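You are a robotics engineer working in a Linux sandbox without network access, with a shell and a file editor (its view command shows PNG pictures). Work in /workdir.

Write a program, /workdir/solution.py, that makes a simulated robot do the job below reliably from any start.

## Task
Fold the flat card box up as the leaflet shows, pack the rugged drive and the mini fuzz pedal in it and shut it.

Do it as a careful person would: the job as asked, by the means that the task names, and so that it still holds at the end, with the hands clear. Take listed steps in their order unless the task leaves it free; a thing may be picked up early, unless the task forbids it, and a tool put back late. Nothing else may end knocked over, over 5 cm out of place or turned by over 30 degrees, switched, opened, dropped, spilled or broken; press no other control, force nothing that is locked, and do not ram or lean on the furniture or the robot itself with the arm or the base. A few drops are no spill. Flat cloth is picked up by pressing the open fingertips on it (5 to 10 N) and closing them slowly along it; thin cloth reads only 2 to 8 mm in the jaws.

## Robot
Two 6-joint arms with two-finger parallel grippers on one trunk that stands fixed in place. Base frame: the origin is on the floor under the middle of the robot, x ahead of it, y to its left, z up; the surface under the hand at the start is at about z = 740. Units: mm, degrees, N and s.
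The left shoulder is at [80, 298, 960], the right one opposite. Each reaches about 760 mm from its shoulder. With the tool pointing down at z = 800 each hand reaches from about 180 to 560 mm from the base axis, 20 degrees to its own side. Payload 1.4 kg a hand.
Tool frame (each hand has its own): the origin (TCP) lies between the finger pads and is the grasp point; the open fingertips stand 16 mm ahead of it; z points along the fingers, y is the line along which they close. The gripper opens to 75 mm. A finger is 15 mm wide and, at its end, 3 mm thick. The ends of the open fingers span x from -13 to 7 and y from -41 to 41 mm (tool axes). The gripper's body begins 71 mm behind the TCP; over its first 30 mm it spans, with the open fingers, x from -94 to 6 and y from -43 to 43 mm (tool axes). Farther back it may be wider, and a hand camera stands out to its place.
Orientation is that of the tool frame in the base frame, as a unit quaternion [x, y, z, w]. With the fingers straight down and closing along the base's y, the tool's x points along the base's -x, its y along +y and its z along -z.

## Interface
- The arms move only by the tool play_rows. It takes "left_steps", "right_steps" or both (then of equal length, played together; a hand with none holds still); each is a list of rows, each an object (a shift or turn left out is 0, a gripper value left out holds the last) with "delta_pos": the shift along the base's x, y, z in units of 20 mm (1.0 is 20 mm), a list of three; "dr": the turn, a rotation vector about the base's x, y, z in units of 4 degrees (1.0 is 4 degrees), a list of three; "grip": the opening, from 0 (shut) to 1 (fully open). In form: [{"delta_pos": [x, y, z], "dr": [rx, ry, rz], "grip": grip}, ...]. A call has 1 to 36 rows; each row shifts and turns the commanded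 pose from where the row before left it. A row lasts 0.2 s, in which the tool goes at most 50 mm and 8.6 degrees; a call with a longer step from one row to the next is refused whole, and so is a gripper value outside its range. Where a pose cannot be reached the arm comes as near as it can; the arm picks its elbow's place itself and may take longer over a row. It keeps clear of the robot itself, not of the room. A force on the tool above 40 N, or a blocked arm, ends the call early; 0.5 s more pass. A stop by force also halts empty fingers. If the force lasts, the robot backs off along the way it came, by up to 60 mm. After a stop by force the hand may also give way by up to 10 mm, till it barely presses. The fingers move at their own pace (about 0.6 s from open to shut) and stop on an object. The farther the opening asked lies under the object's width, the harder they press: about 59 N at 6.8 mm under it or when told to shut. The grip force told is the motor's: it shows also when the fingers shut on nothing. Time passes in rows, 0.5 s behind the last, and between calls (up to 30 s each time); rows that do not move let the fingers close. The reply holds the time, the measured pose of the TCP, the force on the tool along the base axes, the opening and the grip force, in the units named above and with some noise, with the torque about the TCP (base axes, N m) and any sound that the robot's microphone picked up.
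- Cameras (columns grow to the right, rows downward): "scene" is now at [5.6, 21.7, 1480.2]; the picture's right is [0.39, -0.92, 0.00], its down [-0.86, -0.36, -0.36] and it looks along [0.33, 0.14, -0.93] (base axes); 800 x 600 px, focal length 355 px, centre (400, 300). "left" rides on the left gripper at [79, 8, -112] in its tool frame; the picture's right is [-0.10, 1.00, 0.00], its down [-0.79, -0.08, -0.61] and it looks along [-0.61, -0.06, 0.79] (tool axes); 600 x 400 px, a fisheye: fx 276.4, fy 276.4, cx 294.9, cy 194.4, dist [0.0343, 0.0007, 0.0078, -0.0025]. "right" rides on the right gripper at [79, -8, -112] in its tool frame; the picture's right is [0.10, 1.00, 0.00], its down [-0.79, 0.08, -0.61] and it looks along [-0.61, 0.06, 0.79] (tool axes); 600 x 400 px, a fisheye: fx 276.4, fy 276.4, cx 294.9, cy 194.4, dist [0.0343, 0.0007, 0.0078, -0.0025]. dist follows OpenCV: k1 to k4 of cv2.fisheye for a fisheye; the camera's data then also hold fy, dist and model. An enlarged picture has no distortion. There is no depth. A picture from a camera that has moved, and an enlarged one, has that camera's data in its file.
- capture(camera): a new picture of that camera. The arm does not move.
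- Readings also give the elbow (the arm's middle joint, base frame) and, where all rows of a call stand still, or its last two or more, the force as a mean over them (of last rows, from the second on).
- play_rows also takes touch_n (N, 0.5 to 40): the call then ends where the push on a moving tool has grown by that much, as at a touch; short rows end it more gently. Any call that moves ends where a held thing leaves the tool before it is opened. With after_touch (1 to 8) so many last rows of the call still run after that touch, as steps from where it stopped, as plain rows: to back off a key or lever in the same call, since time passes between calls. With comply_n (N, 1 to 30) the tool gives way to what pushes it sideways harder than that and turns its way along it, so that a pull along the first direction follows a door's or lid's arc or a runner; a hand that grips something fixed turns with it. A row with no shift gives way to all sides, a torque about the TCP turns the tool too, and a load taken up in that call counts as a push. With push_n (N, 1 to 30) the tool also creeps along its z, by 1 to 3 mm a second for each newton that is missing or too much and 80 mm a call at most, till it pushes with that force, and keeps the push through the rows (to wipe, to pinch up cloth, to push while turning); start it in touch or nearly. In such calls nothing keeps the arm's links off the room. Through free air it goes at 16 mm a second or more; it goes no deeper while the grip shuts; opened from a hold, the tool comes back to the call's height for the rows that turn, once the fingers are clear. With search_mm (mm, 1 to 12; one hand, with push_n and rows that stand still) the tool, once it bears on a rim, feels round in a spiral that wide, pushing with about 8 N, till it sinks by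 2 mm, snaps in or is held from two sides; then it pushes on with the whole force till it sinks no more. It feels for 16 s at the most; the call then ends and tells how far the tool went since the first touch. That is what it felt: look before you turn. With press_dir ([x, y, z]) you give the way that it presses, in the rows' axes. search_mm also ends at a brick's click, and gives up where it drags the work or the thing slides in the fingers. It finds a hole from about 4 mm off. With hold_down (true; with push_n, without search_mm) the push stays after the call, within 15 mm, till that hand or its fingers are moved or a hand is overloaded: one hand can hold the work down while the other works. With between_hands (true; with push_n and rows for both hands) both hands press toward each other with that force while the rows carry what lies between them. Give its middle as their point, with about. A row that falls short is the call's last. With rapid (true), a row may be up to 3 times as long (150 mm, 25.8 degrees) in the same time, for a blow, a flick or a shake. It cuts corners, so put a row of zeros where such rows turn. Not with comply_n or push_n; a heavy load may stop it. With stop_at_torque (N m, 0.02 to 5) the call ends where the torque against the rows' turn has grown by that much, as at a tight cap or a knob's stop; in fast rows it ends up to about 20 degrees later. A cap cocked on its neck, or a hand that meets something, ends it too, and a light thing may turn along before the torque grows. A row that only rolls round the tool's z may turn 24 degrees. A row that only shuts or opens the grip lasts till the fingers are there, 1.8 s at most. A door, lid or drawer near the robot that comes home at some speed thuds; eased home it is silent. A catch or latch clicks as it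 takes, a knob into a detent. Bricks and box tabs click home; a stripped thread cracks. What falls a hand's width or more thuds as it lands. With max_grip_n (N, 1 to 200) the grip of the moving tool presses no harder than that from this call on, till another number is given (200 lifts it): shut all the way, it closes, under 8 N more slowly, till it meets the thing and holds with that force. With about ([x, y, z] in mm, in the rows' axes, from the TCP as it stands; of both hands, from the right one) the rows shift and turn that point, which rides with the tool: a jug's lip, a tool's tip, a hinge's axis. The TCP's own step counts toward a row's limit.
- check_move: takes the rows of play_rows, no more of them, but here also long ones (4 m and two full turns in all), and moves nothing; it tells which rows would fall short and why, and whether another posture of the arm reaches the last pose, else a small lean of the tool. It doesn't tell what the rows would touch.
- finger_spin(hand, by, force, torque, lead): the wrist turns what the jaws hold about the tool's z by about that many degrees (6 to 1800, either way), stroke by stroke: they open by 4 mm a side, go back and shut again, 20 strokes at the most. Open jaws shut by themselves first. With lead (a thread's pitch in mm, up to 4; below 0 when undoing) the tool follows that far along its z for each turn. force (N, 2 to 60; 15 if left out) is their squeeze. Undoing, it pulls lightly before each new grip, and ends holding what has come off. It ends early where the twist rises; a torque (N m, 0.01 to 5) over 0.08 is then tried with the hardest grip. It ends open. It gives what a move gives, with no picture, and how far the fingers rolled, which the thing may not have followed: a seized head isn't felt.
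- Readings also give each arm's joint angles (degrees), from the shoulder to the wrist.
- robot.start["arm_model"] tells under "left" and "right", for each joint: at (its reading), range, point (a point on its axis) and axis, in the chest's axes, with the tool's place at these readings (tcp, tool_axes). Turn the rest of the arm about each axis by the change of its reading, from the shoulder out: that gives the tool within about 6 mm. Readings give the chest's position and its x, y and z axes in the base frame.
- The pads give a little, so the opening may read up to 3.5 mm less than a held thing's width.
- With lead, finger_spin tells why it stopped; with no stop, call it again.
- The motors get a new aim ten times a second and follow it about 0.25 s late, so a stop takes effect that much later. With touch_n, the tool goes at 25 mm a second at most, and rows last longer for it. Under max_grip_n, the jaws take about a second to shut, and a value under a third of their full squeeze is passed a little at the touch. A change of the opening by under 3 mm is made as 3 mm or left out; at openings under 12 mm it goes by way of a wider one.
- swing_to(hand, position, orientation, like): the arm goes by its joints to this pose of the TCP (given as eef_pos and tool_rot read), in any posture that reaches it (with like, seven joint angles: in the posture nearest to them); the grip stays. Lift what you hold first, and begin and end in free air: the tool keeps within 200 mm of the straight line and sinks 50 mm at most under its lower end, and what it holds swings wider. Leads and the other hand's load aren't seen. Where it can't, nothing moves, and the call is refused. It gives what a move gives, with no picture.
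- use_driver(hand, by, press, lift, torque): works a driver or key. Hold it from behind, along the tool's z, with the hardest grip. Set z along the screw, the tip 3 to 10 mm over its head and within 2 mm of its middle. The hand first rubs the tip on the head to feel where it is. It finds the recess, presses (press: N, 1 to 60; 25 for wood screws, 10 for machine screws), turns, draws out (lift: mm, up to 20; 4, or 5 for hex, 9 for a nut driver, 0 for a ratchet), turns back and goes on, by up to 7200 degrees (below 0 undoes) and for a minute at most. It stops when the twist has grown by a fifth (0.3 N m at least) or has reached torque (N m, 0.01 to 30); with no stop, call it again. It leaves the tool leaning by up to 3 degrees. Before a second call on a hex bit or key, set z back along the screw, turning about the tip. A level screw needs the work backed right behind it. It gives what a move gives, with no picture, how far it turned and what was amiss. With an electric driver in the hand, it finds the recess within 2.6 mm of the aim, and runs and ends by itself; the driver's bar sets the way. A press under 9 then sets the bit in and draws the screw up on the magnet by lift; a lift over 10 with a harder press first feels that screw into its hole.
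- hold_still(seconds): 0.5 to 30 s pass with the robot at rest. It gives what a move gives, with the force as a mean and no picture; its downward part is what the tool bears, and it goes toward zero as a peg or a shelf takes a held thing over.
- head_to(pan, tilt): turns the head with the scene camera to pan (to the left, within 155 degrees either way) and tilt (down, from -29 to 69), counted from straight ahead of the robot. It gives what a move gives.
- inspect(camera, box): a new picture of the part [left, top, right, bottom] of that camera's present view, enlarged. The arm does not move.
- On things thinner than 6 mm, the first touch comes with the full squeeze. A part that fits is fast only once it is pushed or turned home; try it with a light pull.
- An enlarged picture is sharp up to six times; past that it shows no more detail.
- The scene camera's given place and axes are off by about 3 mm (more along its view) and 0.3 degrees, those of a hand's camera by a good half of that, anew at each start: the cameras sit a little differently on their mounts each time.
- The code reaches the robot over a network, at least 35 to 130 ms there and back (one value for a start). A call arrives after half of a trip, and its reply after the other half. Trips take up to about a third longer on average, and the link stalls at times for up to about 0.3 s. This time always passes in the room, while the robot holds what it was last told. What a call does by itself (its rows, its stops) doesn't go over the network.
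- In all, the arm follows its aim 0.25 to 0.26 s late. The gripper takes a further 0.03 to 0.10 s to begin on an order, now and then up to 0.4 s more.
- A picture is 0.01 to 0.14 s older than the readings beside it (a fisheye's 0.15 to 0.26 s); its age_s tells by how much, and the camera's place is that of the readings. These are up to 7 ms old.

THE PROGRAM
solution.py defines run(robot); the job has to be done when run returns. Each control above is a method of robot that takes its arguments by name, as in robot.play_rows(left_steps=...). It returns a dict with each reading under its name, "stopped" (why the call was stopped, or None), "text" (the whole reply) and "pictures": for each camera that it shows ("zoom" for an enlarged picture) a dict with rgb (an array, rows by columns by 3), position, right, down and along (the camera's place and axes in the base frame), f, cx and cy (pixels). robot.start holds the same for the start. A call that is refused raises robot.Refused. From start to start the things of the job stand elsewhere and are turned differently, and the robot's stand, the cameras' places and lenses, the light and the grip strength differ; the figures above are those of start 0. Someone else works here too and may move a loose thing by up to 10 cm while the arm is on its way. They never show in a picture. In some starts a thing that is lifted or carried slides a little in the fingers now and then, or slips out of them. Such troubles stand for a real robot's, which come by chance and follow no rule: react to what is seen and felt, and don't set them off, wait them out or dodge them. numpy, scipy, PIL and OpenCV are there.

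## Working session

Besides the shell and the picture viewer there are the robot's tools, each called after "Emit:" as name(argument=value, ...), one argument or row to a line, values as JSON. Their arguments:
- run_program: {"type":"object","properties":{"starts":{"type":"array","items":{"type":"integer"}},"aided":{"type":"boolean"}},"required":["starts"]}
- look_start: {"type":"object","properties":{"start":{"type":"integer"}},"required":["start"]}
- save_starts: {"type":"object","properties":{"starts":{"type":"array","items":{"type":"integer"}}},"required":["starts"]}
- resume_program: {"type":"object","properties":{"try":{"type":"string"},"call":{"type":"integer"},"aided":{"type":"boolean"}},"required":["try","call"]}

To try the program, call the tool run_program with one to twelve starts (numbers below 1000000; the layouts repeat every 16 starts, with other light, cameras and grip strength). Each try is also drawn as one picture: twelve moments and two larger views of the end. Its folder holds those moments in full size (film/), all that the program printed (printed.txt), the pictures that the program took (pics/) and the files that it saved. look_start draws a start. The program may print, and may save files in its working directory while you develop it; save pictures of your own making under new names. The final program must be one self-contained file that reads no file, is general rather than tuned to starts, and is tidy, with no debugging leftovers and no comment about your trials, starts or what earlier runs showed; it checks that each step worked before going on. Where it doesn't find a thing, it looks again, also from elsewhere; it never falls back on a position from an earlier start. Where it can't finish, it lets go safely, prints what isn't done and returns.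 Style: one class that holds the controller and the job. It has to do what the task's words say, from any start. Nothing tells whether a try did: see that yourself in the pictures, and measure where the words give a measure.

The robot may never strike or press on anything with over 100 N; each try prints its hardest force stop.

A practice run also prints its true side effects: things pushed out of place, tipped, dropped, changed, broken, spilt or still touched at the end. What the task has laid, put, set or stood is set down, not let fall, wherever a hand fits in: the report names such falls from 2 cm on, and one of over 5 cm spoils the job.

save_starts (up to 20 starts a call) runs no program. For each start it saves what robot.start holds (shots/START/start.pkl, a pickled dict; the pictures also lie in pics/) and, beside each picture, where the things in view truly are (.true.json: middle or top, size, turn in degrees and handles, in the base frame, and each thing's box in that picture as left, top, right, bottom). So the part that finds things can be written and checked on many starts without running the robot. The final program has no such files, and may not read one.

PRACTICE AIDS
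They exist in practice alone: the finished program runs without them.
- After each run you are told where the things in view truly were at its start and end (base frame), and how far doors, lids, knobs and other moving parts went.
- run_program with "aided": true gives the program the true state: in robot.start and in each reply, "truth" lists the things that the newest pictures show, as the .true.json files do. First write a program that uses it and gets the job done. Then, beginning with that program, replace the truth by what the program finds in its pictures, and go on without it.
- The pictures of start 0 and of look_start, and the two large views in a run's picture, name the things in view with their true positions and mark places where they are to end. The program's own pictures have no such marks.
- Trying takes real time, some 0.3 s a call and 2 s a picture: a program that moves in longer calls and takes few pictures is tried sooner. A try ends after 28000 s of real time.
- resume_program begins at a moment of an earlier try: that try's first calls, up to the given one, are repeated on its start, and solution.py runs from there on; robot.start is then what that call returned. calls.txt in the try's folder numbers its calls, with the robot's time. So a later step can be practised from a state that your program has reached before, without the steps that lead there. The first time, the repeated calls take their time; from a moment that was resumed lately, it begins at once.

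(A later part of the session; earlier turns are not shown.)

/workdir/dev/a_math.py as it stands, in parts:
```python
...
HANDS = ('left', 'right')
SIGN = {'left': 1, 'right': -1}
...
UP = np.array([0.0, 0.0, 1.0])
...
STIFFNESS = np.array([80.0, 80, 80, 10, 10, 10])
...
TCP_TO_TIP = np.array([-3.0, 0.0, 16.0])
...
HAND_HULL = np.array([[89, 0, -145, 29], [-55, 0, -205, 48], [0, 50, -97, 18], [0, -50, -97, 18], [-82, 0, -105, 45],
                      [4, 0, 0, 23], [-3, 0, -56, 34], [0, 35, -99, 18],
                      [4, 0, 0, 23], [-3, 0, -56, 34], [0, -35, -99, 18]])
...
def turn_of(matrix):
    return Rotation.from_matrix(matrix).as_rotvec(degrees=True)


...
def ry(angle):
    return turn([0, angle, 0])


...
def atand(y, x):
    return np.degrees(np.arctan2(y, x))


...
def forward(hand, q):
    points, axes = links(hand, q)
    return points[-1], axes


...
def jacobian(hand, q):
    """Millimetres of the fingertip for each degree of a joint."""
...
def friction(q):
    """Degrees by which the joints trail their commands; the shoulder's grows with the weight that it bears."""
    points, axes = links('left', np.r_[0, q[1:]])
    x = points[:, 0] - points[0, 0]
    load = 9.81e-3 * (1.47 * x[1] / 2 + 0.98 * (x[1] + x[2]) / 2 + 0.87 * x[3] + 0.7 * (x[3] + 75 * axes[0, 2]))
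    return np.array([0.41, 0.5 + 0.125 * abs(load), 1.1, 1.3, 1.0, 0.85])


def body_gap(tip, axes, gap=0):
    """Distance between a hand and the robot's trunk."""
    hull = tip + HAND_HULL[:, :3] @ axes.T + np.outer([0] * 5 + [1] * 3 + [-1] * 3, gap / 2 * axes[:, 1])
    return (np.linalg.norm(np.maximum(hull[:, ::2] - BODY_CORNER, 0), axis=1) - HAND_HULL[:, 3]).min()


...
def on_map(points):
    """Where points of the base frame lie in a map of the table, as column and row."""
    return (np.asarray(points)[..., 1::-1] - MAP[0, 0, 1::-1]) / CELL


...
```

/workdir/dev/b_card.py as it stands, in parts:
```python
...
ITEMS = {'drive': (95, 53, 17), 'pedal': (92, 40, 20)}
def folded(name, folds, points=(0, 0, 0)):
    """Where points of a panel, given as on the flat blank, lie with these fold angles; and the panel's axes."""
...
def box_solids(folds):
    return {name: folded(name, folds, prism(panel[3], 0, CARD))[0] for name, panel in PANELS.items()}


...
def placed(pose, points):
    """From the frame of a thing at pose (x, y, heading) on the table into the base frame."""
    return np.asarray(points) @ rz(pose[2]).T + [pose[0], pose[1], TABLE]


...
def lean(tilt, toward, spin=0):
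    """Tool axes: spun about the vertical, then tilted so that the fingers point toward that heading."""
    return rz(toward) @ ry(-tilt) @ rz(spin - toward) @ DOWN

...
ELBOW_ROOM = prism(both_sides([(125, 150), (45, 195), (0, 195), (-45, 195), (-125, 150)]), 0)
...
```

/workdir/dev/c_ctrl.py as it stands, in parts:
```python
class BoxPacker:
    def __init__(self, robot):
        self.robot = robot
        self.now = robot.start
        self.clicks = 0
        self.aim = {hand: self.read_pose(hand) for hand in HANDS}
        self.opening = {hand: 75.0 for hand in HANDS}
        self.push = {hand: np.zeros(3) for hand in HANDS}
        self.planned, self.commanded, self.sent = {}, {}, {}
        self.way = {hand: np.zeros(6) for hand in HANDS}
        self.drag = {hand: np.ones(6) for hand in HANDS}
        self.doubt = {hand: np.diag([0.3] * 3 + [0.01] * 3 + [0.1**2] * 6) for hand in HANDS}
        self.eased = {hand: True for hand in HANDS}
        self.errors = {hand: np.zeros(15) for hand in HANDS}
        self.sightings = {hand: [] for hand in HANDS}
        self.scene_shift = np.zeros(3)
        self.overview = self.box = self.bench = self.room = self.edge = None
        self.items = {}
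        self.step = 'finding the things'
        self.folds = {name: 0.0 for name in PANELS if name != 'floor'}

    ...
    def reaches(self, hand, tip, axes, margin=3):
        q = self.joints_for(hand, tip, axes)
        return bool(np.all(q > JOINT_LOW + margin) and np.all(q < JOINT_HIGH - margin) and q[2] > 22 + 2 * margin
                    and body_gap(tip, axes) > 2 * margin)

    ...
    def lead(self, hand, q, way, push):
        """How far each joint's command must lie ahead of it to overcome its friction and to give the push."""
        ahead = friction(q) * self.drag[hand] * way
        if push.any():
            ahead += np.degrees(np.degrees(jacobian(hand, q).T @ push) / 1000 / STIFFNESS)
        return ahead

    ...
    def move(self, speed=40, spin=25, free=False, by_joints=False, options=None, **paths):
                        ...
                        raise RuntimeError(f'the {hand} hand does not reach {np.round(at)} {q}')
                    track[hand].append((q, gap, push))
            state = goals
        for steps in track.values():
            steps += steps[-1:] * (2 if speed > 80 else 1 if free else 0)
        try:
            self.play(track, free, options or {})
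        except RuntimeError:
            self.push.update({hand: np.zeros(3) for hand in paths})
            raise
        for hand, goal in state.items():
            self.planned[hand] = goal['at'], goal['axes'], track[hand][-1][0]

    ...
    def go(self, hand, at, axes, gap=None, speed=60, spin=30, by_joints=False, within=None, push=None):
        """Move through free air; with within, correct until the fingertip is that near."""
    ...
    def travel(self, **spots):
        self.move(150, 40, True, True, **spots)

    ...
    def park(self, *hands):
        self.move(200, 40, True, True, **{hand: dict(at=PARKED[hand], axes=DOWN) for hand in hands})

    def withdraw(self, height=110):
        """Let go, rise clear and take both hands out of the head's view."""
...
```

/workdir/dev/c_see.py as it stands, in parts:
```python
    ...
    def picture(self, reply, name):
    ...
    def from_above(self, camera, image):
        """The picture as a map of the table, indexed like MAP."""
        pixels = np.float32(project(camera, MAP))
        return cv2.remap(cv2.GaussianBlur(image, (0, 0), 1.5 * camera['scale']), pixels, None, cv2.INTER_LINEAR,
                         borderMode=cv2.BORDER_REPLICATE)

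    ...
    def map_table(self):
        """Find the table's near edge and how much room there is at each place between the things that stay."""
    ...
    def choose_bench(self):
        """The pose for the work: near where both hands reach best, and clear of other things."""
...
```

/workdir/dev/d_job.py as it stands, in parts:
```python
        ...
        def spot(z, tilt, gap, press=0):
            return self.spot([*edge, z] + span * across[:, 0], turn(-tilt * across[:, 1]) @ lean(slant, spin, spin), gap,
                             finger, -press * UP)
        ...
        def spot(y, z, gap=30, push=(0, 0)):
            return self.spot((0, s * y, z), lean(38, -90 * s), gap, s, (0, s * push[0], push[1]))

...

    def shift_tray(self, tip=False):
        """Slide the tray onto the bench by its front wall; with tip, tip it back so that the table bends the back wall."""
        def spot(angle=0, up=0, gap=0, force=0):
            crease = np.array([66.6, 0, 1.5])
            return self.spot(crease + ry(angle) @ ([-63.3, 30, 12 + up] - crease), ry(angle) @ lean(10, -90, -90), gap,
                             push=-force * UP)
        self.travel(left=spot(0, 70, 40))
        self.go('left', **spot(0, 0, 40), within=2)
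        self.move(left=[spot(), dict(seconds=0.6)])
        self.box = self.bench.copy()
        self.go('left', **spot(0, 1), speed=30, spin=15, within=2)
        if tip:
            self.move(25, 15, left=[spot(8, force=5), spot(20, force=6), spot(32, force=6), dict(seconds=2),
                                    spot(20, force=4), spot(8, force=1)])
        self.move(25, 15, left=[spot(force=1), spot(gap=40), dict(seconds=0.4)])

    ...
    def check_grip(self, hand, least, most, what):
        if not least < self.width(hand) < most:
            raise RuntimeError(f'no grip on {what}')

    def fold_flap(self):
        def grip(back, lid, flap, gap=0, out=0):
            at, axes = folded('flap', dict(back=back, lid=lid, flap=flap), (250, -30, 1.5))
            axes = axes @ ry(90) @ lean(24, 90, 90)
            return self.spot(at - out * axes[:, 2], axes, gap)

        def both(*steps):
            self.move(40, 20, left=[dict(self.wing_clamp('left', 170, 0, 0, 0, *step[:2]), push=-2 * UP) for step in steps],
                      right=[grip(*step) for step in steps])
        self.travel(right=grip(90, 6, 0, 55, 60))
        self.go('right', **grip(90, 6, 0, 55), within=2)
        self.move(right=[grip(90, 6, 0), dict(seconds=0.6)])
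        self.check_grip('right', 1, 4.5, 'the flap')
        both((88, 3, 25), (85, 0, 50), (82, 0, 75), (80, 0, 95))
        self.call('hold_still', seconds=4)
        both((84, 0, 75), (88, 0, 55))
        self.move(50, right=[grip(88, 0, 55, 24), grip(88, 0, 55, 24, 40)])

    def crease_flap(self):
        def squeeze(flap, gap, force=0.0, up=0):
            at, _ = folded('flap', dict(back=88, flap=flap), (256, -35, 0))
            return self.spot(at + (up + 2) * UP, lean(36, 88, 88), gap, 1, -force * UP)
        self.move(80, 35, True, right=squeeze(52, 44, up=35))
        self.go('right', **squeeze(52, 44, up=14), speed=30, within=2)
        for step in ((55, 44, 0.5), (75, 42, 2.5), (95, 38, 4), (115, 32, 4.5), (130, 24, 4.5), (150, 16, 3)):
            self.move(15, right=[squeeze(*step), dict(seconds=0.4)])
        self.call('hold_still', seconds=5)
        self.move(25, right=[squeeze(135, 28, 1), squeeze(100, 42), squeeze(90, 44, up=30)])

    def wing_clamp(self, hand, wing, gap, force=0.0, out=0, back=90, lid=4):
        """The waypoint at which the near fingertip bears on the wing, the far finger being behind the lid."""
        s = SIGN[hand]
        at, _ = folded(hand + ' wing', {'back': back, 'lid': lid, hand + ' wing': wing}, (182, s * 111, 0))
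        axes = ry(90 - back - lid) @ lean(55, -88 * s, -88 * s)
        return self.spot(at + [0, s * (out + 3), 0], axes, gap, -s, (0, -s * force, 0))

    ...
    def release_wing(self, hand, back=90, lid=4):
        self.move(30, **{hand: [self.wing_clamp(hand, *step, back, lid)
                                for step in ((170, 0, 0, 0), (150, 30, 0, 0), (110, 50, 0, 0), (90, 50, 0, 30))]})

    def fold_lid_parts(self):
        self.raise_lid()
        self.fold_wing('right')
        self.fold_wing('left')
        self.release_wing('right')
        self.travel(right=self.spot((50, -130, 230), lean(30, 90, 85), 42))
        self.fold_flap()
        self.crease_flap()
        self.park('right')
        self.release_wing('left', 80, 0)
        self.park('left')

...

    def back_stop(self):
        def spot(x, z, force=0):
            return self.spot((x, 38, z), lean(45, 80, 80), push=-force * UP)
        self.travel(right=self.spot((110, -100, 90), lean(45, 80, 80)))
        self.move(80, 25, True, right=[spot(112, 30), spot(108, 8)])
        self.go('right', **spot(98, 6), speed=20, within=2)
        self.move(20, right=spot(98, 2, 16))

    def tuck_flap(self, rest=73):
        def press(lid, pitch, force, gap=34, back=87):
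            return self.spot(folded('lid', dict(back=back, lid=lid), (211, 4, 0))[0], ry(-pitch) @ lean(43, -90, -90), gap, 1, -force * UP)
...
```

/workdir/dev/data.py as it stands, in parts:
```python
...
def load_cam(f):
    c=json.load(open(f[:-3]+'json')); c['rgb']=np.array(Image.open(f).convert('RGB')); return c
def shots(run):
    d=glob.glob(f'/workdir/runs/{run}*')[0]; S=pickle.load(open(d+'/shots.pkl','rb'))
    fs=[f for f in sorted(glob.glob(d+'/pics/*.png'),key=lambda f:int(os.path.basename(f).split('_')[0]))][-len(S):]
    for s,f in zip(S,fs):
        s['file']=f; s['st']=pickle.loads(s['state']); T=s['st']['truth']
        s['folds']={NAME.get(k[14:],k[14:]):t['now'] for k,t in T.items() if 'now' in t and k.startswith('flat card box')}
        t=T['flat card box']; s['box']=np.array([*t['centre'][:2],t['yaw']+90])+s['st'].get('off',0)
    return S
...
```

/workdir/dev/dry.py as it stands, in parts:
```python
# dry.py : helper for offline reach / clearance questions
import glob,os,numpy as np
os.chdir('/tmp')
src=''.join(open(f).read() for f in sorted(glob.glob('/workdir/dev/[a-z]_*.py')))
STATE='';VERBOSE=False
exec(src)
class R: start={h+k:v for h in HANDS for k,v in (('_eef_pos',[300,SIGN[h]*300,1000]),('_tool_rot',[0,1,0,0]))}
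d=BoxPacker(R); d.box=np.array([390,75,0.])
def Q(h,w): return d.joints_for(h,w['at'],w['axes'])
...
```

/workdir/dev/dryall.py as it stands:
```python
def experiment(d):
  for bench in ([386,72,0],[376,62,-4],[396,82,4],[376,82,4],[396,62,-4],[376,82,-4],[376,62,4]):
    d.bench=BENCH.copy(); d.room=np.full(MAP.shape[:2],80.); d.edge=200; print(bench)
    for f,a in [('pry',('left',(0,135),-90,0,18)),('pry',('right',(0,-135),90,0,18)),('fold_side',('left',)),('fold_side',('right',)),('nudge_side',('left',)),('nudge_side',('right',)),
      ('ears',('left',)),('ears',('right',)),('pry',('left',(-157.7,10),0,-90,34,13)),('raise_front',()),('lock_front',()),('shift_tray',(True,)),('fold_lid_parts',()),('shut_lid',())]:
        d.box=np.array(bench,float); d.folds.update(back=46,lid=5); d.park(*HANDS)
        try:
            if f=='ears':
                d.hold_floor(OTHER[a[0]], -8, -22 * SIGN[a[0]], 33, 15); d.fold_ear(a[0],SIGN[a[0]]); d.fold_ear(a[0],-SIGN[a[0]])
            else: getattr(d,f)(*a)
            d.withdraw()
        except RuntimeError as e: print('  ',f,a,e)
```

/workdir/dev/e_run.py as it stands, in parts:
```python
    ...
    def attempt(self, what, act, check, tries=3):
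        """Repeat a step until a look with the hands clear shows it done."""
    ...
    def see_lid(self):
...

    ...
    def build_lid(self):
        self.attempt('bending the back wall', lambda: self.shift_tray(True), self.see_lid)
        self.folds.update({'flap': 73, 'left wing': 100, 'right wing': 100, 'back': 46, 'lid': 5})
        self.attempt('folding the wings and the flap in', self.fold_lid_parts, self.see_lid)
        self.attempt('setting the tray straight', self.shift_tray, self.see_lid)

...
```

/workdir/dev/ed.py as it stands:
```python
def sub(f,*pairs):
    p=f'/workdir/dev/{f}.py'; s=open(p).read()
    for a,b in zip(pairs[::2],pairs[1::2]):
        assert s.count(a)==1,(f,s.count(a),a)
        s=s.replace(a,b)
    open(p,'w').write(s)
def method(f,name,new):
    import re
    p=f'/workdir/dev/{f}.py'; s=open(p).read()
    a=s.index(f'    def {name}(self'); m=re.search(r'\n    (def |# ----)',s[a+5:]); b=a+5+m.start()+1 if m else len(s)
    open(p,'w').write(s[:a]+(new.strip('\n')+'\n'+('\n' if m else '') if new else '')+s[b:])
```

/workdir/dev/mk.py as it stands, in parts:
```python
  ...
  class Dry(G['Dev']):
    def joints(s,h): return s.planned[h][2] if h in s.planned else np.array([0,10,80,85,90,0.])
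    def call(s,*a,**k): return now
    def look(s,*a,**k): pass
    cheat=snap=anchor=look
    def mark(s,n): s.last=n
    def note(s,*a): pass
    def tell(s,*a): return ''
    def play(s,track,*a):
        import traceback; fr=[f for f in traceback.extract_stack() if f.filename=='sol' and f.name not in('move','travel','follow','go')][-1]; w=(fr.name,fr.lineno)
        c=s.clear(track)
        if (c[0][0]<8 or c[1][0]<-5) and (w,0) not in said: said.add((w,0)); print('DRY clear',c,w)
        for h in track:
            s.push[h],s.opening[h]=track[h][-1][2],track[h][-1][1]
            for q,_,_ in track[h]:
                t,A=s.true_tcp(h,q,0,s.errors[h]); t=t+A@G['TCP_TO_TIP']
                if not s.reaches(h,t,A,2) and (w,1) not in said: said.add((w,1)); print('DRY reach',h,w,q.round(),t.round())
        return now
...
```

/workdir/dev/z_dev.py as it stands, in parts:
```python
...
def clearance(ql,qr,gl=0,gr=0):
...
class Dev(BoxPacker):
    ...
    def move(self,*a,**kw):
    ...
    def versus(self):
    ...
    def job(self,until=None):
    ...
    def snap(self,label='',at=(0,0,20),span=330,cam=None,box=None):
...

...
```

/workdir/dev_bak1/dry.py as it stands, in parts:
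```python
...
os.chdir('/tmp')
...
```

View /workdir/pics/m.png

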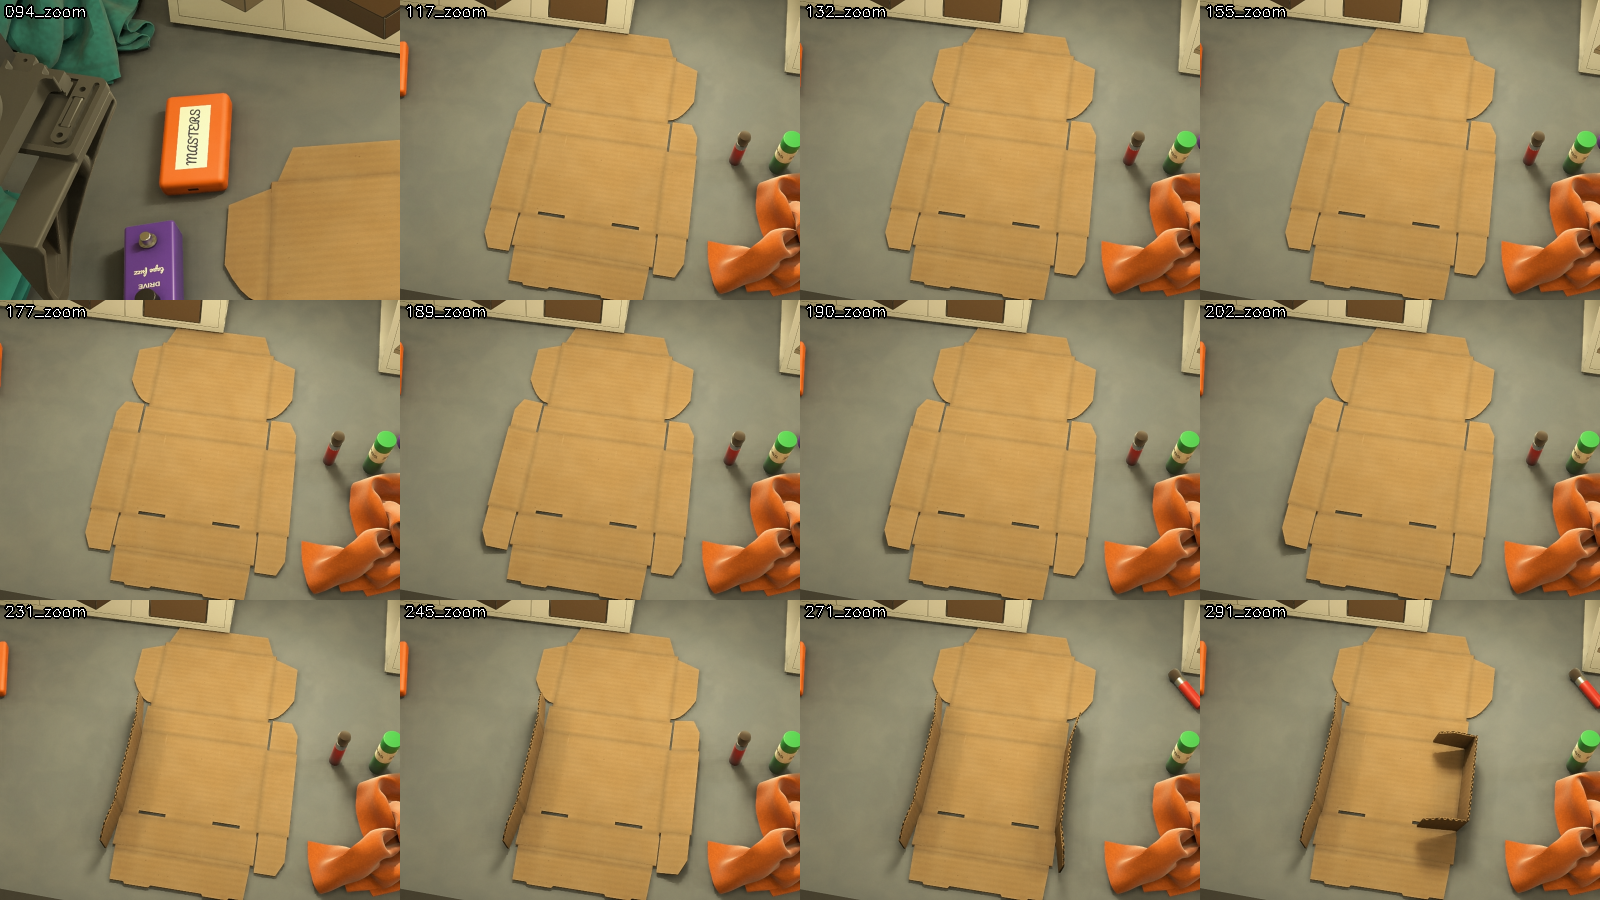

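```bash
cd /workdir && cat > /tmp/s2.py <<'E'
import sys,time
exec(''.join(open(f'/workdir/dev/{f}.py').read() for f in 'a_math b_card c_ctrl c_see data'.split()))
d=BoxPacker.__new__(BoxPacker); ims=[]
for run in ('084_start8','084_start1','083_start3'):
    s=[s for s in shots(run) if s['st']['items'].keys()==ITEMS.keys()][0]; d.__dict__.update(s['st']); d.now=s['now']
    c=d.picture({'pictures':{'x':load_cam(s['file'])}},'x'); c['position']=c['position']+d.scene_shift
    d.look=lambda *a:c; d.map_table(); d.choose_bench(); print(d.edge,d.bench)
    im=d.from_above(c,c['rgb'])[...,::-1].copy(); im[d.room==0]=im[d.room==0]//2+np.uint8([120,0,0])
    for q in np.concatenate([*box_solids({}).values(), ELBOW_ROOM]): cv2.circle(im,tuple(np.int32(on_map(placed(d.bench,q)))),1,(0,0,255),-1)
    ims.append(cv2.resize(im[::-1,::-1],None,fx=1.5,fy=1.5))
cv2.imwrite('/workdir/pics/m.png',np.hstack(ims))
E
python3 /tmp/s2.py; python3 - <<'E'
import cv2
a=cv2.imread('/workdir/pics/m.png'); b=cv2.imread('/workdir/runs/084_start8/pics/427_zoom.png')[0:200,150:670]; b=cv2.resize(b,(a.shape[1],600))
import numpy as np; cv2.imwrite('/workdir/pics/m.png',np.vstack([a,b]))
E
```

```text
189.0 [386.  72.   0.]
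234.0 [386.  77.   0.]
288.0 [382.  72.   0.]
```

View /workdir/pics/m.png

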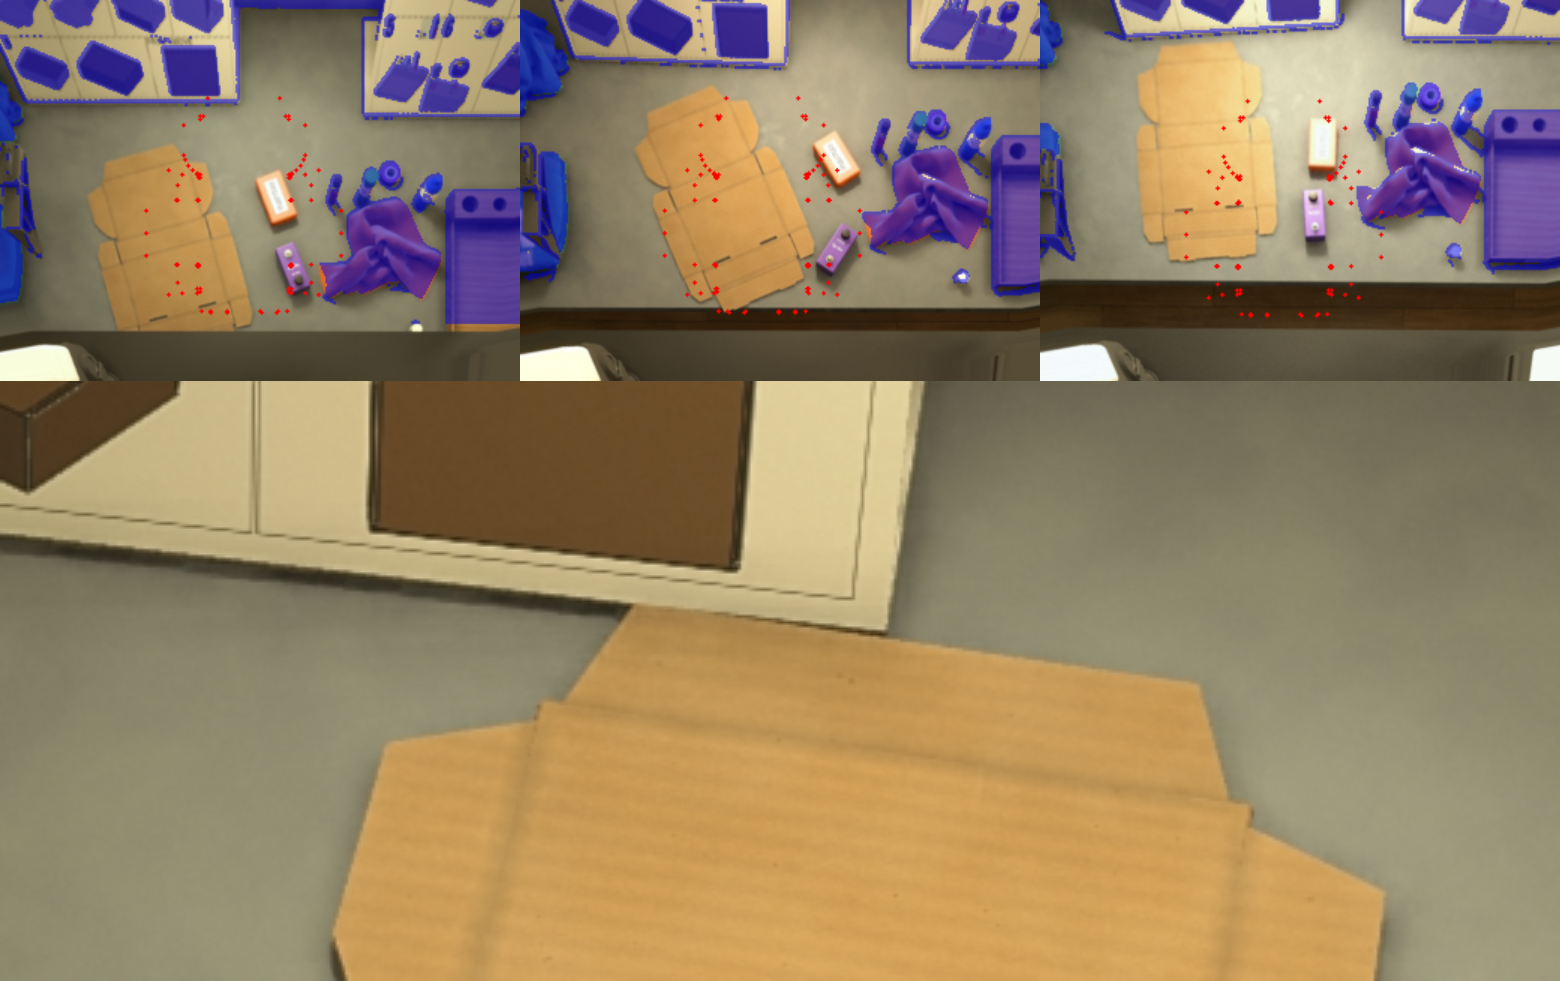

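```bash
cd /workdir && cat > /tmp/s1.py <<'E'
exec(open('/workdir/dev/dry.py').read())
def off(h,p,name):
    q=Q(h,p); l=d.lead(h,q,np.zeros(6),p['push']); a,A=forward(h,q); b,B=forward(h,q+l)
    J=jacobian(h,q); tau=np.radians(friction(q))*STIFFNESS
    t,A2=forward(h,q); Jf=np.array([np.r_[(forward(h,q+s)[0]-t)/1000,np.radians(turn_of(forward(h,q+s)[1]@A2.T))]/np.radians(.01) for s in .01*np.eye(6)]).T
    print(name,q.round(),l.round(1),(b-a).round(),'gap',round(body_gap(p['at'],p['axes'],p['gap'])),round(body_gap(b+B@TCP_TO_TIP,B,p['gap'])),'fric',(abs(np.linalg.inv(Jf.T))@tau)[:3])
for x in (368,383,400):
  d.box=np.array([x,78,0])
  for y in (10,-40):
   for t,g in((4,74),(-34,45)):
    off('left',d.spot([-157.7+65,y,3],ry(-t)@lean(0,-90,-90),g,1,-19*UP),(x,y,t))
E
python3 /tmp/s1.py; for r in 1 9; do grep -A12 "TRY folding the front" runs/084_start$r/log.txt | grep pry| cut -c1-130; done;  grep -A12 "TRY folding the .* side" runs/084_start8/log.txt | grep "mv pry"| cut -c1-130 | head -24
```

```text
(368, 10, 4) [ 57.  28. 128.  23.  93. -33.] [-0.   3.5  1.8 -2.7 -3.6  0.3] [-18.   7. -22.] gap -4 -16 fric [ 8.7 11.9  8.1]
(368, 10, -34) [ 40.  51.  90.  66.  69. -55.] [  0.    3.6   0.8 -15.    3.3  -2.5] [ 36. -16. -51.] gap 69 106 fric [15.8 12.   6.6]
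(368, -40, 4) [ 61.  34. 116.  28.  94. -29.] [ 0.   4.   2.  -3.  -3.4  0.3] [-17.  11. -28.] gap -4 -15 fric [ 8.3 13.3  7.6]
(368, -40, -34) [ 45.  57.  78.  70.  67. -50.] [  0.    4.1   1.1 -14.4   4.3  -2.5] [ 32. -13. -56.] gap 69 102 fric [17.5 15.3  6.5]
(383, 10, 4) [ 54.  29. 125.  23.  93. -36.] [ 0.   3.6  1.9 -2.5 -3.7  0.3] [-19.   8. -23.] gap 11 -2 fric [ 9.2 11.9  8. ]
(383, 10, -34) [ 39.  53.  86.  69.  69. -56.] [  0.    3.8   0.9 -15.2   3.1  -2.5] [ 36. -16. -53.] gap 84 120 fric [16.8 12.4  6.6]
(383, -40, 4) [ 59.  35. 114.  29.  93. -31.] [ 0.   4.1  2.1 -2.8 -3.5  0.3] [-19.  11. -29.] gap 11 -1 fric [ 8.9 13.4  7.6]
(383, -40, -34) [ 44.  59.  73.  73.  67. -51.] [  0.    4.3   1.2 -14.6   4.   -2.5] [ 32. -13. -58.] gap 84 116 fric [19.  16.2  6.5]
(400, 10, 4) [ 52.  30. 123.  24.  93. -38.] [ 0.   3.8  1.9 -2.3 -3.8  0.3] [-21.   8. -25.] gap 28 14 fric [ 9.7 11.8  7.9]
(400, 10, -34) [ 37.  56.  80.  72.  70. -58.] [  0.    4.    1.  -15.3   2.8  -2.5] [ 35. -15. -56.] gap 101 137 fric [18.2 12.9  6.5]
(400, -40, 4) [ 57.  37. 111.  30.  93. -33.] [ 0.   4.3  2.1 -2.7 -3.6  0.3] [-20.  12. -31.] gap 28 14 fric [ 9.5 13.4  7.5]
(400, -40, -34) [ 43.  62.  67.  77.  68. -53.] [  0.    4.4   1.2 -14.8   3.8  -2.5] [ 32. -12. -61.] gap 101 133 fric [21.3 17.5  6.4]
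273   mv pry l [-131.2   11.7   19.5] err [-1.6  1.7 -2.9] F [-1.8 -1.4  3. ] w 73.9
276   mv pry l [-133.4   14.    -2.1] err [-3.8  4.  -2.5] F [-3.2  0.  21.7] w 73.7
277   mv pry l [-132.1   13.3   -1.5] err [-2.5  3.3 -3.1] F [-7.6  3.8 18.3] w 73.7
278   mv pry l [-132.    13.4   -1. ] err [-2.3  3.4 -3.2] F [-7.9  2.1 18.8] w 73.7
279   mv pry l [-127.    13.3   -0.5] err [-1.8  3.3 -2.7] F [-6.4  3.3 18.1] w 57.9
280   mv pry l [-122.6   13.3   14.2] err [-6.3  3.3 -4.7] F [-10.6   5.8  18.8] w 43.3
281   mv pry l [-133.3   12.5   74. ] err [-3.1  2.5 -1. ] F [ 5.3 -5.8 -0.1] w 74.6
244   mv pry l [-129.4    9.2   22.4] err [ 0.2 -0.8 -0. ] F [ 0.6 -0.9  3.3] w 73.8
246   mv pry l [-131.2   11.9    0.2] err [-1.5  1.9 -0.2] F [-5.6  2.2 24.9] w 73.8
247   mv pry l [-131.3   12.2    0.3] err [-1.7  2.2  0.7] F [ 2.3 -3.2 17.4] w 73.8
248   mv pry l [-131.4   11.9    0.3] err [-2.   1.9  1.3] F [ 3.1 -3.3 18.6] w 73.8
249   mv pry l [-133.7    9.2    0.7] err [-8.7 -0.8  1.3] F [ 1.  -0.7 24. ] w 57.4
250   mv pry l [-128.1   10.6   15. ] err [-11.8   0.6  -4. ] F [-10.5   3.2  19.5] w 43.0
251   mv pry l [-131.    10.7   72.8] err [-0.8  0.7 -2.2] F [ 6.4 -5.9 -1.3] w 74.9
151   mv pry l [ -2.7 109.8  20.3] err [-2.7  2.9 -2.1] F [ 1.  -1.6  3.7] w 73.6
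153   mv pry l [ -2.2 109.9  -2.7] err [-2.2  3.  -3.1] F [ 1.7 -1.3 22.5] w 73.3
154   mv pry l [ -1.6 109.6  -2.6] err [-1.6  7.2 -3.3] F [-4.9  3.8 19.1] w 58.7
155   mv pry l [-1.8 97.7  3.9] err [-1.8  0.6 -7.9] F [-2.   3.3 15.7] w 29.7
156   mv pry l [  0.7 110.3  73.1] err [ 0.7  2.8 -1.9] F [ 7.8 -3.3 -1.1] w 74.9
162   mv pry l [ -1.9 108.2  21.2] err [-1.9  1.3 -1.2] F [ 0.6 -1.   3.5] w 74.9
164   mv pry l [ -4.4 110.3  -1.8] err [-4.4  3.4 -2.2] F [-6.9 -0.4 20.7] w 74.6
165   mv pry l [ -3.7 109.4  -2.6] err [-3.7  2.5 -3.8] F [-5.5  1.5 17.4] w 74.6
166   mv pry l [ -4.1 107.8  -2.3] err [-4.1  5.4 -3.7] F [-3.5  4.  18.5] w 57.4
167   mv pry l [ -4.2 104.4   7.5] err [-4.2  7.3 -4.3] F [-5.2  6.3 18.9] w 51.8
168   mv pry l [  0.3 110.8  74.7] err [ 0.3  3.3 -0.3] F [ 8.2 -3.4  0. ] w 74.9
199   mv pry r [  -0.4 -110.9   20.8] err [-0.4 -4.  -1.7] F [-0.4  0.7  2.7] w 73.9
204   mv pry r [  -1.5 -112.8   -3.9] err [-1.5 -5.9 -4.3] F [-6.2 -3.3 20.2] w 73.6
205   mv pry r [  -1.3 -111.1   -4.4] err [-1.3 -8.7 -5.1] F [-3.9 -5.1 19.7] w 58.1
206   mv pry r [  -1.2 -105.7    7.6] err [-1.2 -8.6 -4.2] F [-5.7 -9.8 18.9] w 55.4
207   mv pry r [   0.4 -110.5   76.4] err [ 0.4 -3.   1.4] F [ 9.1  7.  -0.3] w 74.6
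```

```bash
cd /workdir && cat > /tmp/s1.py <<'E'
exec(open('/workdir/dev/dry.py').read())
d.box=np.array([386.,72,0])
def cage(lid, flap):
    folds = dict(back=86, lid=lid, flap=flap)
    near, far = folded('flap', folds, (255, 4, 0))[0], folded('lid', folds, (211, 4, 0))[0]
    return d.spot(near, ry(-atand(*(far - near)[::-2])) @ lean(43, -90, -90), np.linalg.norm(far - near), -1)
Ls=[cage(62,75),cage(64,100),d.spot(folded('lid', dict(back=87, lid=93), (211, 4, 0))[0],lean(43,-90,-90),34,1),d.spot(folded('lid', dict(back=90, lid=62), (211, 12, 0))[0],lean(33,-62,-85),75,1)]
print([Q('left',l).round() for l in Ls])
res=[]
for tilt in (30,35,40,45):
 for tow in (60,70,80,90):
  for spin in (0,30,50,65,80,100):
   for y in (0,20,38):
    A=lean(tilt,tow,spin)
    # finger points below the wall top decide x
    F=np.array([A@[x,yy,-u] for u in range(0,88,4) for x in (6.2+.07*u,-6.2-.7*u) for yy in (3+.3*u,-3-.3*u)])
    low=F[F[:,2]<46]; x=69-low[:,0].min(); c=low[low[:,0].argmin()]+[x,y,0]
    p=d.spot((x,y,2),A)
    if not d.reaches('right',p['at'],p['axes'],8): continue
    q=Q('right',p); H=HAND_HULL[[0,1,2,3,4,7,10]]; P=H[:,:3]@A.T+[x,y,2]
    lidgap=min(np.linalg.norm(P-folded('lid',dict(back=90,lid=60),(u,v,0))[0],axis=1).__sub__(H[:,3]).min() for u in range(110,233,10) for v in range(-90,91,15))
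    cl=min(clearance(Q('left',l),q,l['gap'])[0] for l in Ls)
    res.append((min(cl,lidgap+10,(P[:,2]-H[:,3]).min()-10),tilt,tow,spin,y,round(x),c.round(),cl,round(lidgap),round((P[:,2]-H[:,3]).min())))
res.sort(key=lambda r:-r[0])
for r in res[:14]+[r for r in res if r[1:4] in((45,80,80),(35,80,80),(40,80,80))]: print(*r)
E
python3 /tmp/s1.py
```

```text
[array([ 25.,  11., 130.,  12.,  54., -59.]), array([ 29.,   6., 144., -10.,  62., -59.]), array([ 25.,  21., 132.,   5.,  52., -57.]), array([ 37.,   6., 137.,   6.,  77., -44.])]
30.816955816998394 35 90 50 0 90 [ 69. -26.  45.] 79 21 45
28.840434473456625 30 90 50 0 88 [ 69. -21.  43.] 74 19 52
27.647515424214127 40 90 50 0 90 [ 69. -30.  43.] 84 19 38
24.967306619882905 30 90 65 0 90 [ 69. -27.  45.] 71 15 57
24.910018231846898 35 80 50 0 95 [ 69. -25.  43.] 74 15 48
24.18662001296378 30 90 65 20 90 [69. -7. 45.] 64 14 57
23.955725892327173 30 80 50 0 94 [ 69. -21.  45.] 70 14 56
23.441273772916432 35 90 65 0 91 [ 69. -33.  45.] 76 13 46
22.9047467215921 35 90 65 20 91 [ 69. -13.  45.] 68 13 46
22.498076795001513 40 80 50 0 97 [ 69. -31.  44.] 80 12 35
20.337360885503724 40 90 65 20 92 [ 69. -19.  46.] 73 10 32
20.32076131103051 35 70 50 0 101 [ 69. -25.  44.] 70 10 44
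20.10049497549264 40 90 65 0 92 [ 69. -39.  46.] 82 10 32
19.486229530167776 30 80 65 20 94 [69. -6. 43.] 59 9 56
9.914684152435761 35 80 80 38 97 [69. -1. 43.] 49 0 41
8.98797935227385 35 80 80 20 97 [ 69. -19.  43.] 52 -1 41
8.573593438344389 35 80 80 0 97 [ 69. -39.  43.] 55 -1 41
7.305769530236198 40 80 80 0 101 [ 69. -47.  45.] 60 -3 27
5.736138943356131 40 80 80 20 101 [ 69. -27.  45.] 55 -4 27
5.466886552712971 40 80 80 38 101 [69. -9. 45.] 54 -5 27
2.5979797464466685 45 80 80 20 105 [ 69. -36.  46.] 60 -6 13
2.5979797464466685 45 80 80 38 105 [ 69. -18.  46.] 57 -6 13
2.1068184342632303 45 80 80 0 105 [ 69. -56.  46.] 66 -8 13
```

```bash
cd /workdir
python3 - <<'E'
exec(open('/workdir/dev/ed.py').read())
sub('c_ctrl',"self.push.update({hand: np.zeros(3) for hand in paths})","self.push = {hand: np.zeros(3) for hand in HANDS}")
method('d_job','shift_tray','''
    def wall_grip(self, angle=0, up=0, gap=0, force=0):
        """The left hand's waypoint on the front wall of the tray, which is tipped back by angle."""
        crease = np.array([66.6, 0, 1.5])
        return self.spot(crease + ry(angle) @ ([-63.3, 30, 14 + up] - crease), ry(angle) @ lean(28, -90, -90), gap,
                         push=-force * UP)

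    def take_tray(self):
        """Slide the tray onto the bench by its front wall, and keep hold of it."""
        self.travel(left=self.wall_grip(0, 65, 30))
        self.go('left', **self.wall_grip(0, 40, 30), within=3)
        self.go('left', **self.wall_grip(0, 0, 30), within=2)
        self.move(left=[self.wall_grip(), dict(seconds=0.6)])
        self.check_grip('left', 6, 12, 'the front wall')
        self.box = self.bench.copy()
        self.go('left', **self.wall_grip(0, 1), speed=30, spin=15, within=2)

    def release_tray(self):
        self.move(25, 15, left=[self.wall_grip(force=1), self.wall_grip(gap=30), dict(seconds=0.4)])

    def bend_back(self):
        """Tip the tray back, so that the table bends the back wall."""
        self.take_tray()
        self.move(25, 15, left=[self.wall_grip(angle, force=3.5) for angle in (8, 20, 32, 42)] + [dict(seconds=2)])
        self.snap('tipped',(80,0,20),400)
        self.move(25, 15, left=[self.wall_grip(angle, force=2) for angle in (32, 20, 8)])
        self.release_tray()
''')
method('d_job','fold_flap','''
    def flap_grip(self, back, lid, flap, gap=0, out=0):
        at, axes = folded('flap', dict(back=back, lid=lid, flap=flap), (248, -30, 1.5))
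        axes = axes @ ry(90) @ lean(24, 90, 90)
        return self.spot(at - out * axes[:, 2], axes, gap)

    def take_flap(self, *angles):
        self.travel(right=self.flap_grip(*angles, 60, 55))
        self.go('right', **self.flap_grip(*angles, 60), within=2)
        self.move(right=[self.flap_grip(*angles), dict(seconds=0.6)])
        self.check_grip('right', 1, 4.5, 'the flap')

    def fold_flap(self):
        def both(*steps):
            self.move(40, 20, left=[dict(self.wing_clamp('left', 170, 0, 0, 0, *step[:2]), push=-2 * UP) for step in steps],
                      right=[self.flap_grip(*step) for step in steps])
        self.take_flap(90, 6, 0)
        both((88, 3, 25), (85, 0, 50), (82, 0, 75), (80, 0, 95))
        self.call('hold_still', seconds=2)
        both((84, 0, 75), (88, 0, 55))
        self.move(50, right=[self.flap_grip(88, 0, 55, 24), self.flap_grip(88, 0, 55, 24, 40)])
''')
method('d_job','crease_flap','''
    def crease_flap(self):
        """With the lid leaning back, turn the flap so far that it springs back to a little under square."""
        start = np.array([self.folds[name] for name in ('back', 'lid', 'flap')])
        self.take_tray()
        self.move(left=self.wall_grip(force=5))
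        self.take_flap(*start)
        self.snap('taken',(50,0,60),380)
        self.move(40, 20, right=[self.flap_grip(*angles) for angles in np.linspace(start, (46, 0, 135), 8)[1:]])
        self.call('hold_still', seconds=4)
        self.snap('twisted',(50,0,60),380)
        self.check_grip('right', 1, 4.5, 'the flap')
        self.move(40, 25, right=[self.flap_grip(46, 3, *step) for step in ((115,), (95,), (76,), (76, 30), (76, 30, 45))])
        self.folds['flap'] = 74
        self.release_tray()
''')
sub('d_job',"        self.crease_flap()\n        self.park('right')\n        self.release_wing('left', 80, 0)","        self.park('right')\n        self.release_wing('left', 88, 0)")
method('d_job','back_stop','''
    def back_stop(self):
        """Plant the right fingers on the table behind the box, so that it cannot slide away."""
        def spot(x, y, z, force=0):
            return self.spot((x, y, z), lean(35, 90, 50), push=-force * UP)
        self.travel(right=spot(110, -90, 100))
        self.move(80, 25, True, right=[spot(110, 24, 40), spot(104, 24, 8)])
        self.go('right', **spot(93, 24, 6), speed=20, within=2)
        self.move(20, right=spot(93, 26, 2, 10))
''')
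sub('e_run',"lambda: self.shift_tray(True)","self.bend_back","self.attempt('setting the tray straight', self.shift_tray, self.see_lid)","self.attempt('creasing the flap', self.crease_flap, self.see_lid)","{'flap': 73,","{'flap': 52,")
E
cat > dev/e2.py <<'E'
def experiment(d):
    d.folds['flap']=52; d.see_lid()
    d.crease_flap(); d.withdraw(); d.see_lid(); d.snap('after',(90,0,110),150); d.note(d.versus())
    d.job('close')
E
python3 dev/mk.py dev/e2.py 084_start9 a13
```

```text
resume call 393
DRY EXC [('experiment', 1577), ('see_lid', 1425), ('find_box', 781), ('locate', 654), ('search', 604)] TypeError("'NoneType' object is not subscriptable")
```

```bash
cd /workdir && sed -i 's/    cheat=snap=anchor=look/    cheat=snap=anchor=see_lid=see_sides=find_box=find_item=check_grip=job=look/' dev/mk.py && sed -i "s/('shift_tray',(True,)),/('bend_back',()),('crease_flap',()),/; s/back=46,lid=5)/back=46,lid=5,flap=52)/" dev/dryall.py && python3 dev/mk.py dev/dryall.py; cat > dev/e2.py <<'E'
def experiment(d):
    d.folds['flap']=52; d.see_lid()
    d.crease_flap(); d.withdraw(); d.see_lid(); d.snap('after',(150,0,130),150); d.note(d.versus())
    d.done.append('build_lid'); d.job('close')
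E
python3 dev/mk.py dev/e2.py 084_start9 a13
```

```text
[386, 72, 0]
   bend_back () the left hand does not reach [364. 102. 838.] [ 19.3  58.4  60.   93.2  50.3 -71.4]
   crease_flap () the right hand does not reach [ 267. -356.  958.] [nan nan nan nan nan nan]
   shut_lid () the right hand does not reach [496.  96. 780.] [nan nan nan nan nan nan]
[376, 62, -4]
   bend_back () the left hand does not reach [364. 102. 838.] [ 19.3  58.4  60.   93.2  50.3 -71.4]
   crease_flap () the right hand does not reach [ 267. -356.  958.] [nan nan nan nan nan nan]
[396, 82, 4]
   bend_back () the left hand does not reach [364. 102. 838.] [ 19.3  58.4  60.   93.2  50.3 -71.4]
   crease_flap () the right hand does not reach [ 267. -356.  958.] [nan nan nan nan nan nan]
   shut_lid () the right hand does not reach [509.  43. 818.] [nan nan nan nan nan nan]
[376, 82, 4]
   bend_back () the left hand does not reach [364. 102. 838.] [ 19.3  58.4  60.   93.2  50.3 -71.4]
   crease_flap () the right hand does not reach [ 267. -356.  958.] [nan nan nan nan nan nan]
   shut_lid () the right hand does not reach [485.  99. 788.] [nan nan nan nan nan nan]
[396, 62, -4]
   bend_back () the left hand does not reach [364. 102. 838.] [ 19.3  58.4  60.   93.2  50.3 -71.4]
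   crease_flap () the right hand does not reach [ 267. -356.  958.] [nan nan nan nan nan nan]
   shut_lid () the right hand does not reach [513.  92. 760.] [nan nan nan nan nan nan]
[376, 82, -4]
   bend_back () the left hand does not reach [364. 102. 838.] [ 19.3  58.4  60.   93.2  50.3 -71.4]
   crease_flap () the right hand does not reach [ 267. -356.  958.] [nan nan nan nan nan nan]
[376, 62, 4]
   bend_back () the left hand does not reach [364. 102. 838.] [ 19.3  58.4  60.   93.2  50.3 -71.4]
   crease_flap () the right hand does not reach [ 267. -356.  958.] [nan nan nan nan nan nan]
DRY reach right ('back_stop', 1297) [ 35.  78.  26.  57.  60. -14.] [484.  94. 780.]
   shut_lid () the right hand does not reach [488. 108. 760.] [nan nan nan nan nan nan]
resume call 393
DRY EXC [('experiment', 1578), ('crease_flap', 1237), ('take_flap', 1217), ('travel', 530), ('move', 1518), ('move', 409)] RuntimeError('the right hand does not reach [ 268. -356.  958.] [nan nan nan nan nan nan]')
```

```bash
cd /workdir && cat > /tmp/s1.py <<'E'
exec(open('/workdir/dev/dry.py').read())
d.box=np.array([386.,72,0])
cr=np.array([66.6,0,1.5])
for ln in (0,10,28):
  for y in (30,60):
    print('tip',ln,y,[Q('left',d.spot(cr+ry(a)@([-63.3,y,14]-cr),ry(a)@lean(ln,-90,-90))).round() for a in (32,42)])
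for h in HANDS:
 s=SIGN[h]
 for ln in (24,35,45,55):
  o=[]
  for b,l,f,out in ((42,3,48,45),(42,3,48,0),(46,0,135,0),(46,3,76,45),(90,6,0,55),(80,0,95,0)):
    at,axes=folded('flap',dict(back=b,lid=l,flap=f),(248,s*50,1.5)); axes=axes@ry(90)@lean(ln,-90*s,-90*s)
    o.append(Q(h,d.spot(at-out*axes[:,2],axes))[1:5].round())
  print(h,ln,*o)
for tilt,tow in ((35,90),(40,90),(38,80),(40,80)):
  print(tilt,tow,[Q('right',d.spot(p,lean(tilt,tow,50)))[2].round() for p in ((110,24,40),(104,24,8),(104,10,8),(114,20,8),(110,-30,40))])
E
python3 /tmp/s1.py
```

```text
tip 0 30 [array([ 32.,  58.,  60.,  90.,  74., -62.]), array([nan, nan, nan, nan, nan, nan])]
tip 0 60 [array([ 28.,  54.,  67.,  88.,  75., -65.]), array([ 26.,  71.,  36., 112.,  73., -70.])]
tip 10 30 [array([ 28.,  52.,  69.,  83.,  67., -64.]), array([ 26.,  70.,  38., 108.,  64., -69.])]
tip 10 60 [array([ 24.,  50.,  74.,  82.,  68., -68.]), array([ 22.,  65.,  47., 104.,  66., -72.])]
tip 28 30 [array([ 21.,  45.,  83.,  72.,  53., -67.]), array([ 19.,  58.,  60.,  93.,  50., -71.])]
tip 28 60 [array([ 17.,  44.,  85.,  73.,  54., -72.]), array([ 16.,  57.,  64.,  94.,  52., -75.])]
left 24 [nan nan nan nan] [nan nan nan nan] [ 56. 132. -99.  91.] [ 18. 107.  15.  77.] [19. 82. 66. 69.] [ 34. 155. -94.  98.]
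left 35 [61. 27. 83. 56.] [60. 39. 71. 56.] [ 56. 132. -99.  74.] [ 19. 109.  11.  63.] [16. 88. 62. 57.] [ 34. 156. -96.  80.]
left 45 [57. 39. 76. 46.] [57. 47. 64. 46.] [ 56. 131. -98.  58.] [ 21. 110.   9.  49.] [16. 93. 59. 46.] [ 35. 155. -96.  62.]
left 55 [58. 44. 73. 35.] [57. 52. 60. 36.] [ 57. 127. -95.  43.] [ 26. 107.   9.  36.] [18. 96. 58. 35.] [ 36. 152. -94.  46.]
right 24 [nan nan nan nan] [nan nan nan nan] [ 61. 111. -82. 109.] [32. 87. 19. 89.] [34. 59. 67. 74.] [ 40. 131. -76. 118.]
right 35 [nan nan nan nan] [nan nan nan nan] [ 59. 115. -85.  93.] [29. 96.  9. 76.] [26. 76. 53. 64.] [ 39. 136. -80. 102.]
right 45 [nan nan nan nan] [nan nan nan nan] [ 59. 116. -86.  79.] [ 29. 101.   1.  63.] [21. 88. 42. 53.] [ 39. 138. -83.  87.]
right 55 [57. 46. 51. 39.] [61. 45. 44. 41.] [ 59. 115. -85.  64.] [ 31. 104.  -7.  50.] [19. 98. 30. 43.] [ 39. 138. -84.  71.]
35 90 [np.float64(nan), np.float64(33.0), np.float64(41.0), np.float64(20.0), np.float64(50.0)]
40 90 [np.float64(39.0), np.float64(45.0), np.float64(50.0), np.float64(39.0), np.float64(57.0)]
38 80 [np.float64(53.0), np.float64(58.0), np.float64(62.0), np.float64(54.0), np.float64(68.0)]
40 80 [np.float64(57.0), np.float64(61.0), np.float64(65.0), np.float64(57.0), np.float64(71.0)]
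```

```bash
cd /workdir && python3 - <<'E'
exec(open('/workdir/dev/ed.py').read())
sub('d_job',"(8, 20, 32, 42)","(8, 18, 28, 38)","(32, 20, 8)]","(28, 18, 8)]","lean(35, 90, 50)","lean(40, 86, 50)",
"[spot(110, 24, 40), spot(104, 24, 8)]","[spot(110, 10, 40), spot(106, 24, 8)]","spot(93, 24, 6)","spot(95, 24, 6)","spot(93, 26, 2, 10)","spot(95, 26, 2, 10)",
"(46, 0, 135), 8","(42, 0, 135), 8")
method('d_job','flap_grip','''
    def flap_grip(self, back, lid, flap, gap=0, out=0):
        """The right hand's waypoint on the flap; where the lid leans far back, the hand leans a little ahead of it."""
        at, axes = folded('flap', dict(back=back, lid=lid, flap=flap), (248, -35, 1.5))
        axes = axes @ ry(90 - max(0, 160 - 1.7 * (back + lid) - flap)) @ lean(38, 90, 90)
        return self.spot(at - out * axes[:, 2], axes, gap)
''')
E
python3 dev/mk.py dev/dryall.py;python3 dev/mk.py dev/e2.py 084_start9 a13
```

```text
[386, 72, 0]
[376, 62, -4]
[396, 82, 4]
   shut_lid () the right hand does not reach [503. 125. 756.] [nan nan nan nan nan nan]
[376, 82, 4]
[396, 62, -4]
[376, 82, -4]
[376, 62, 4]
resume call 393
```

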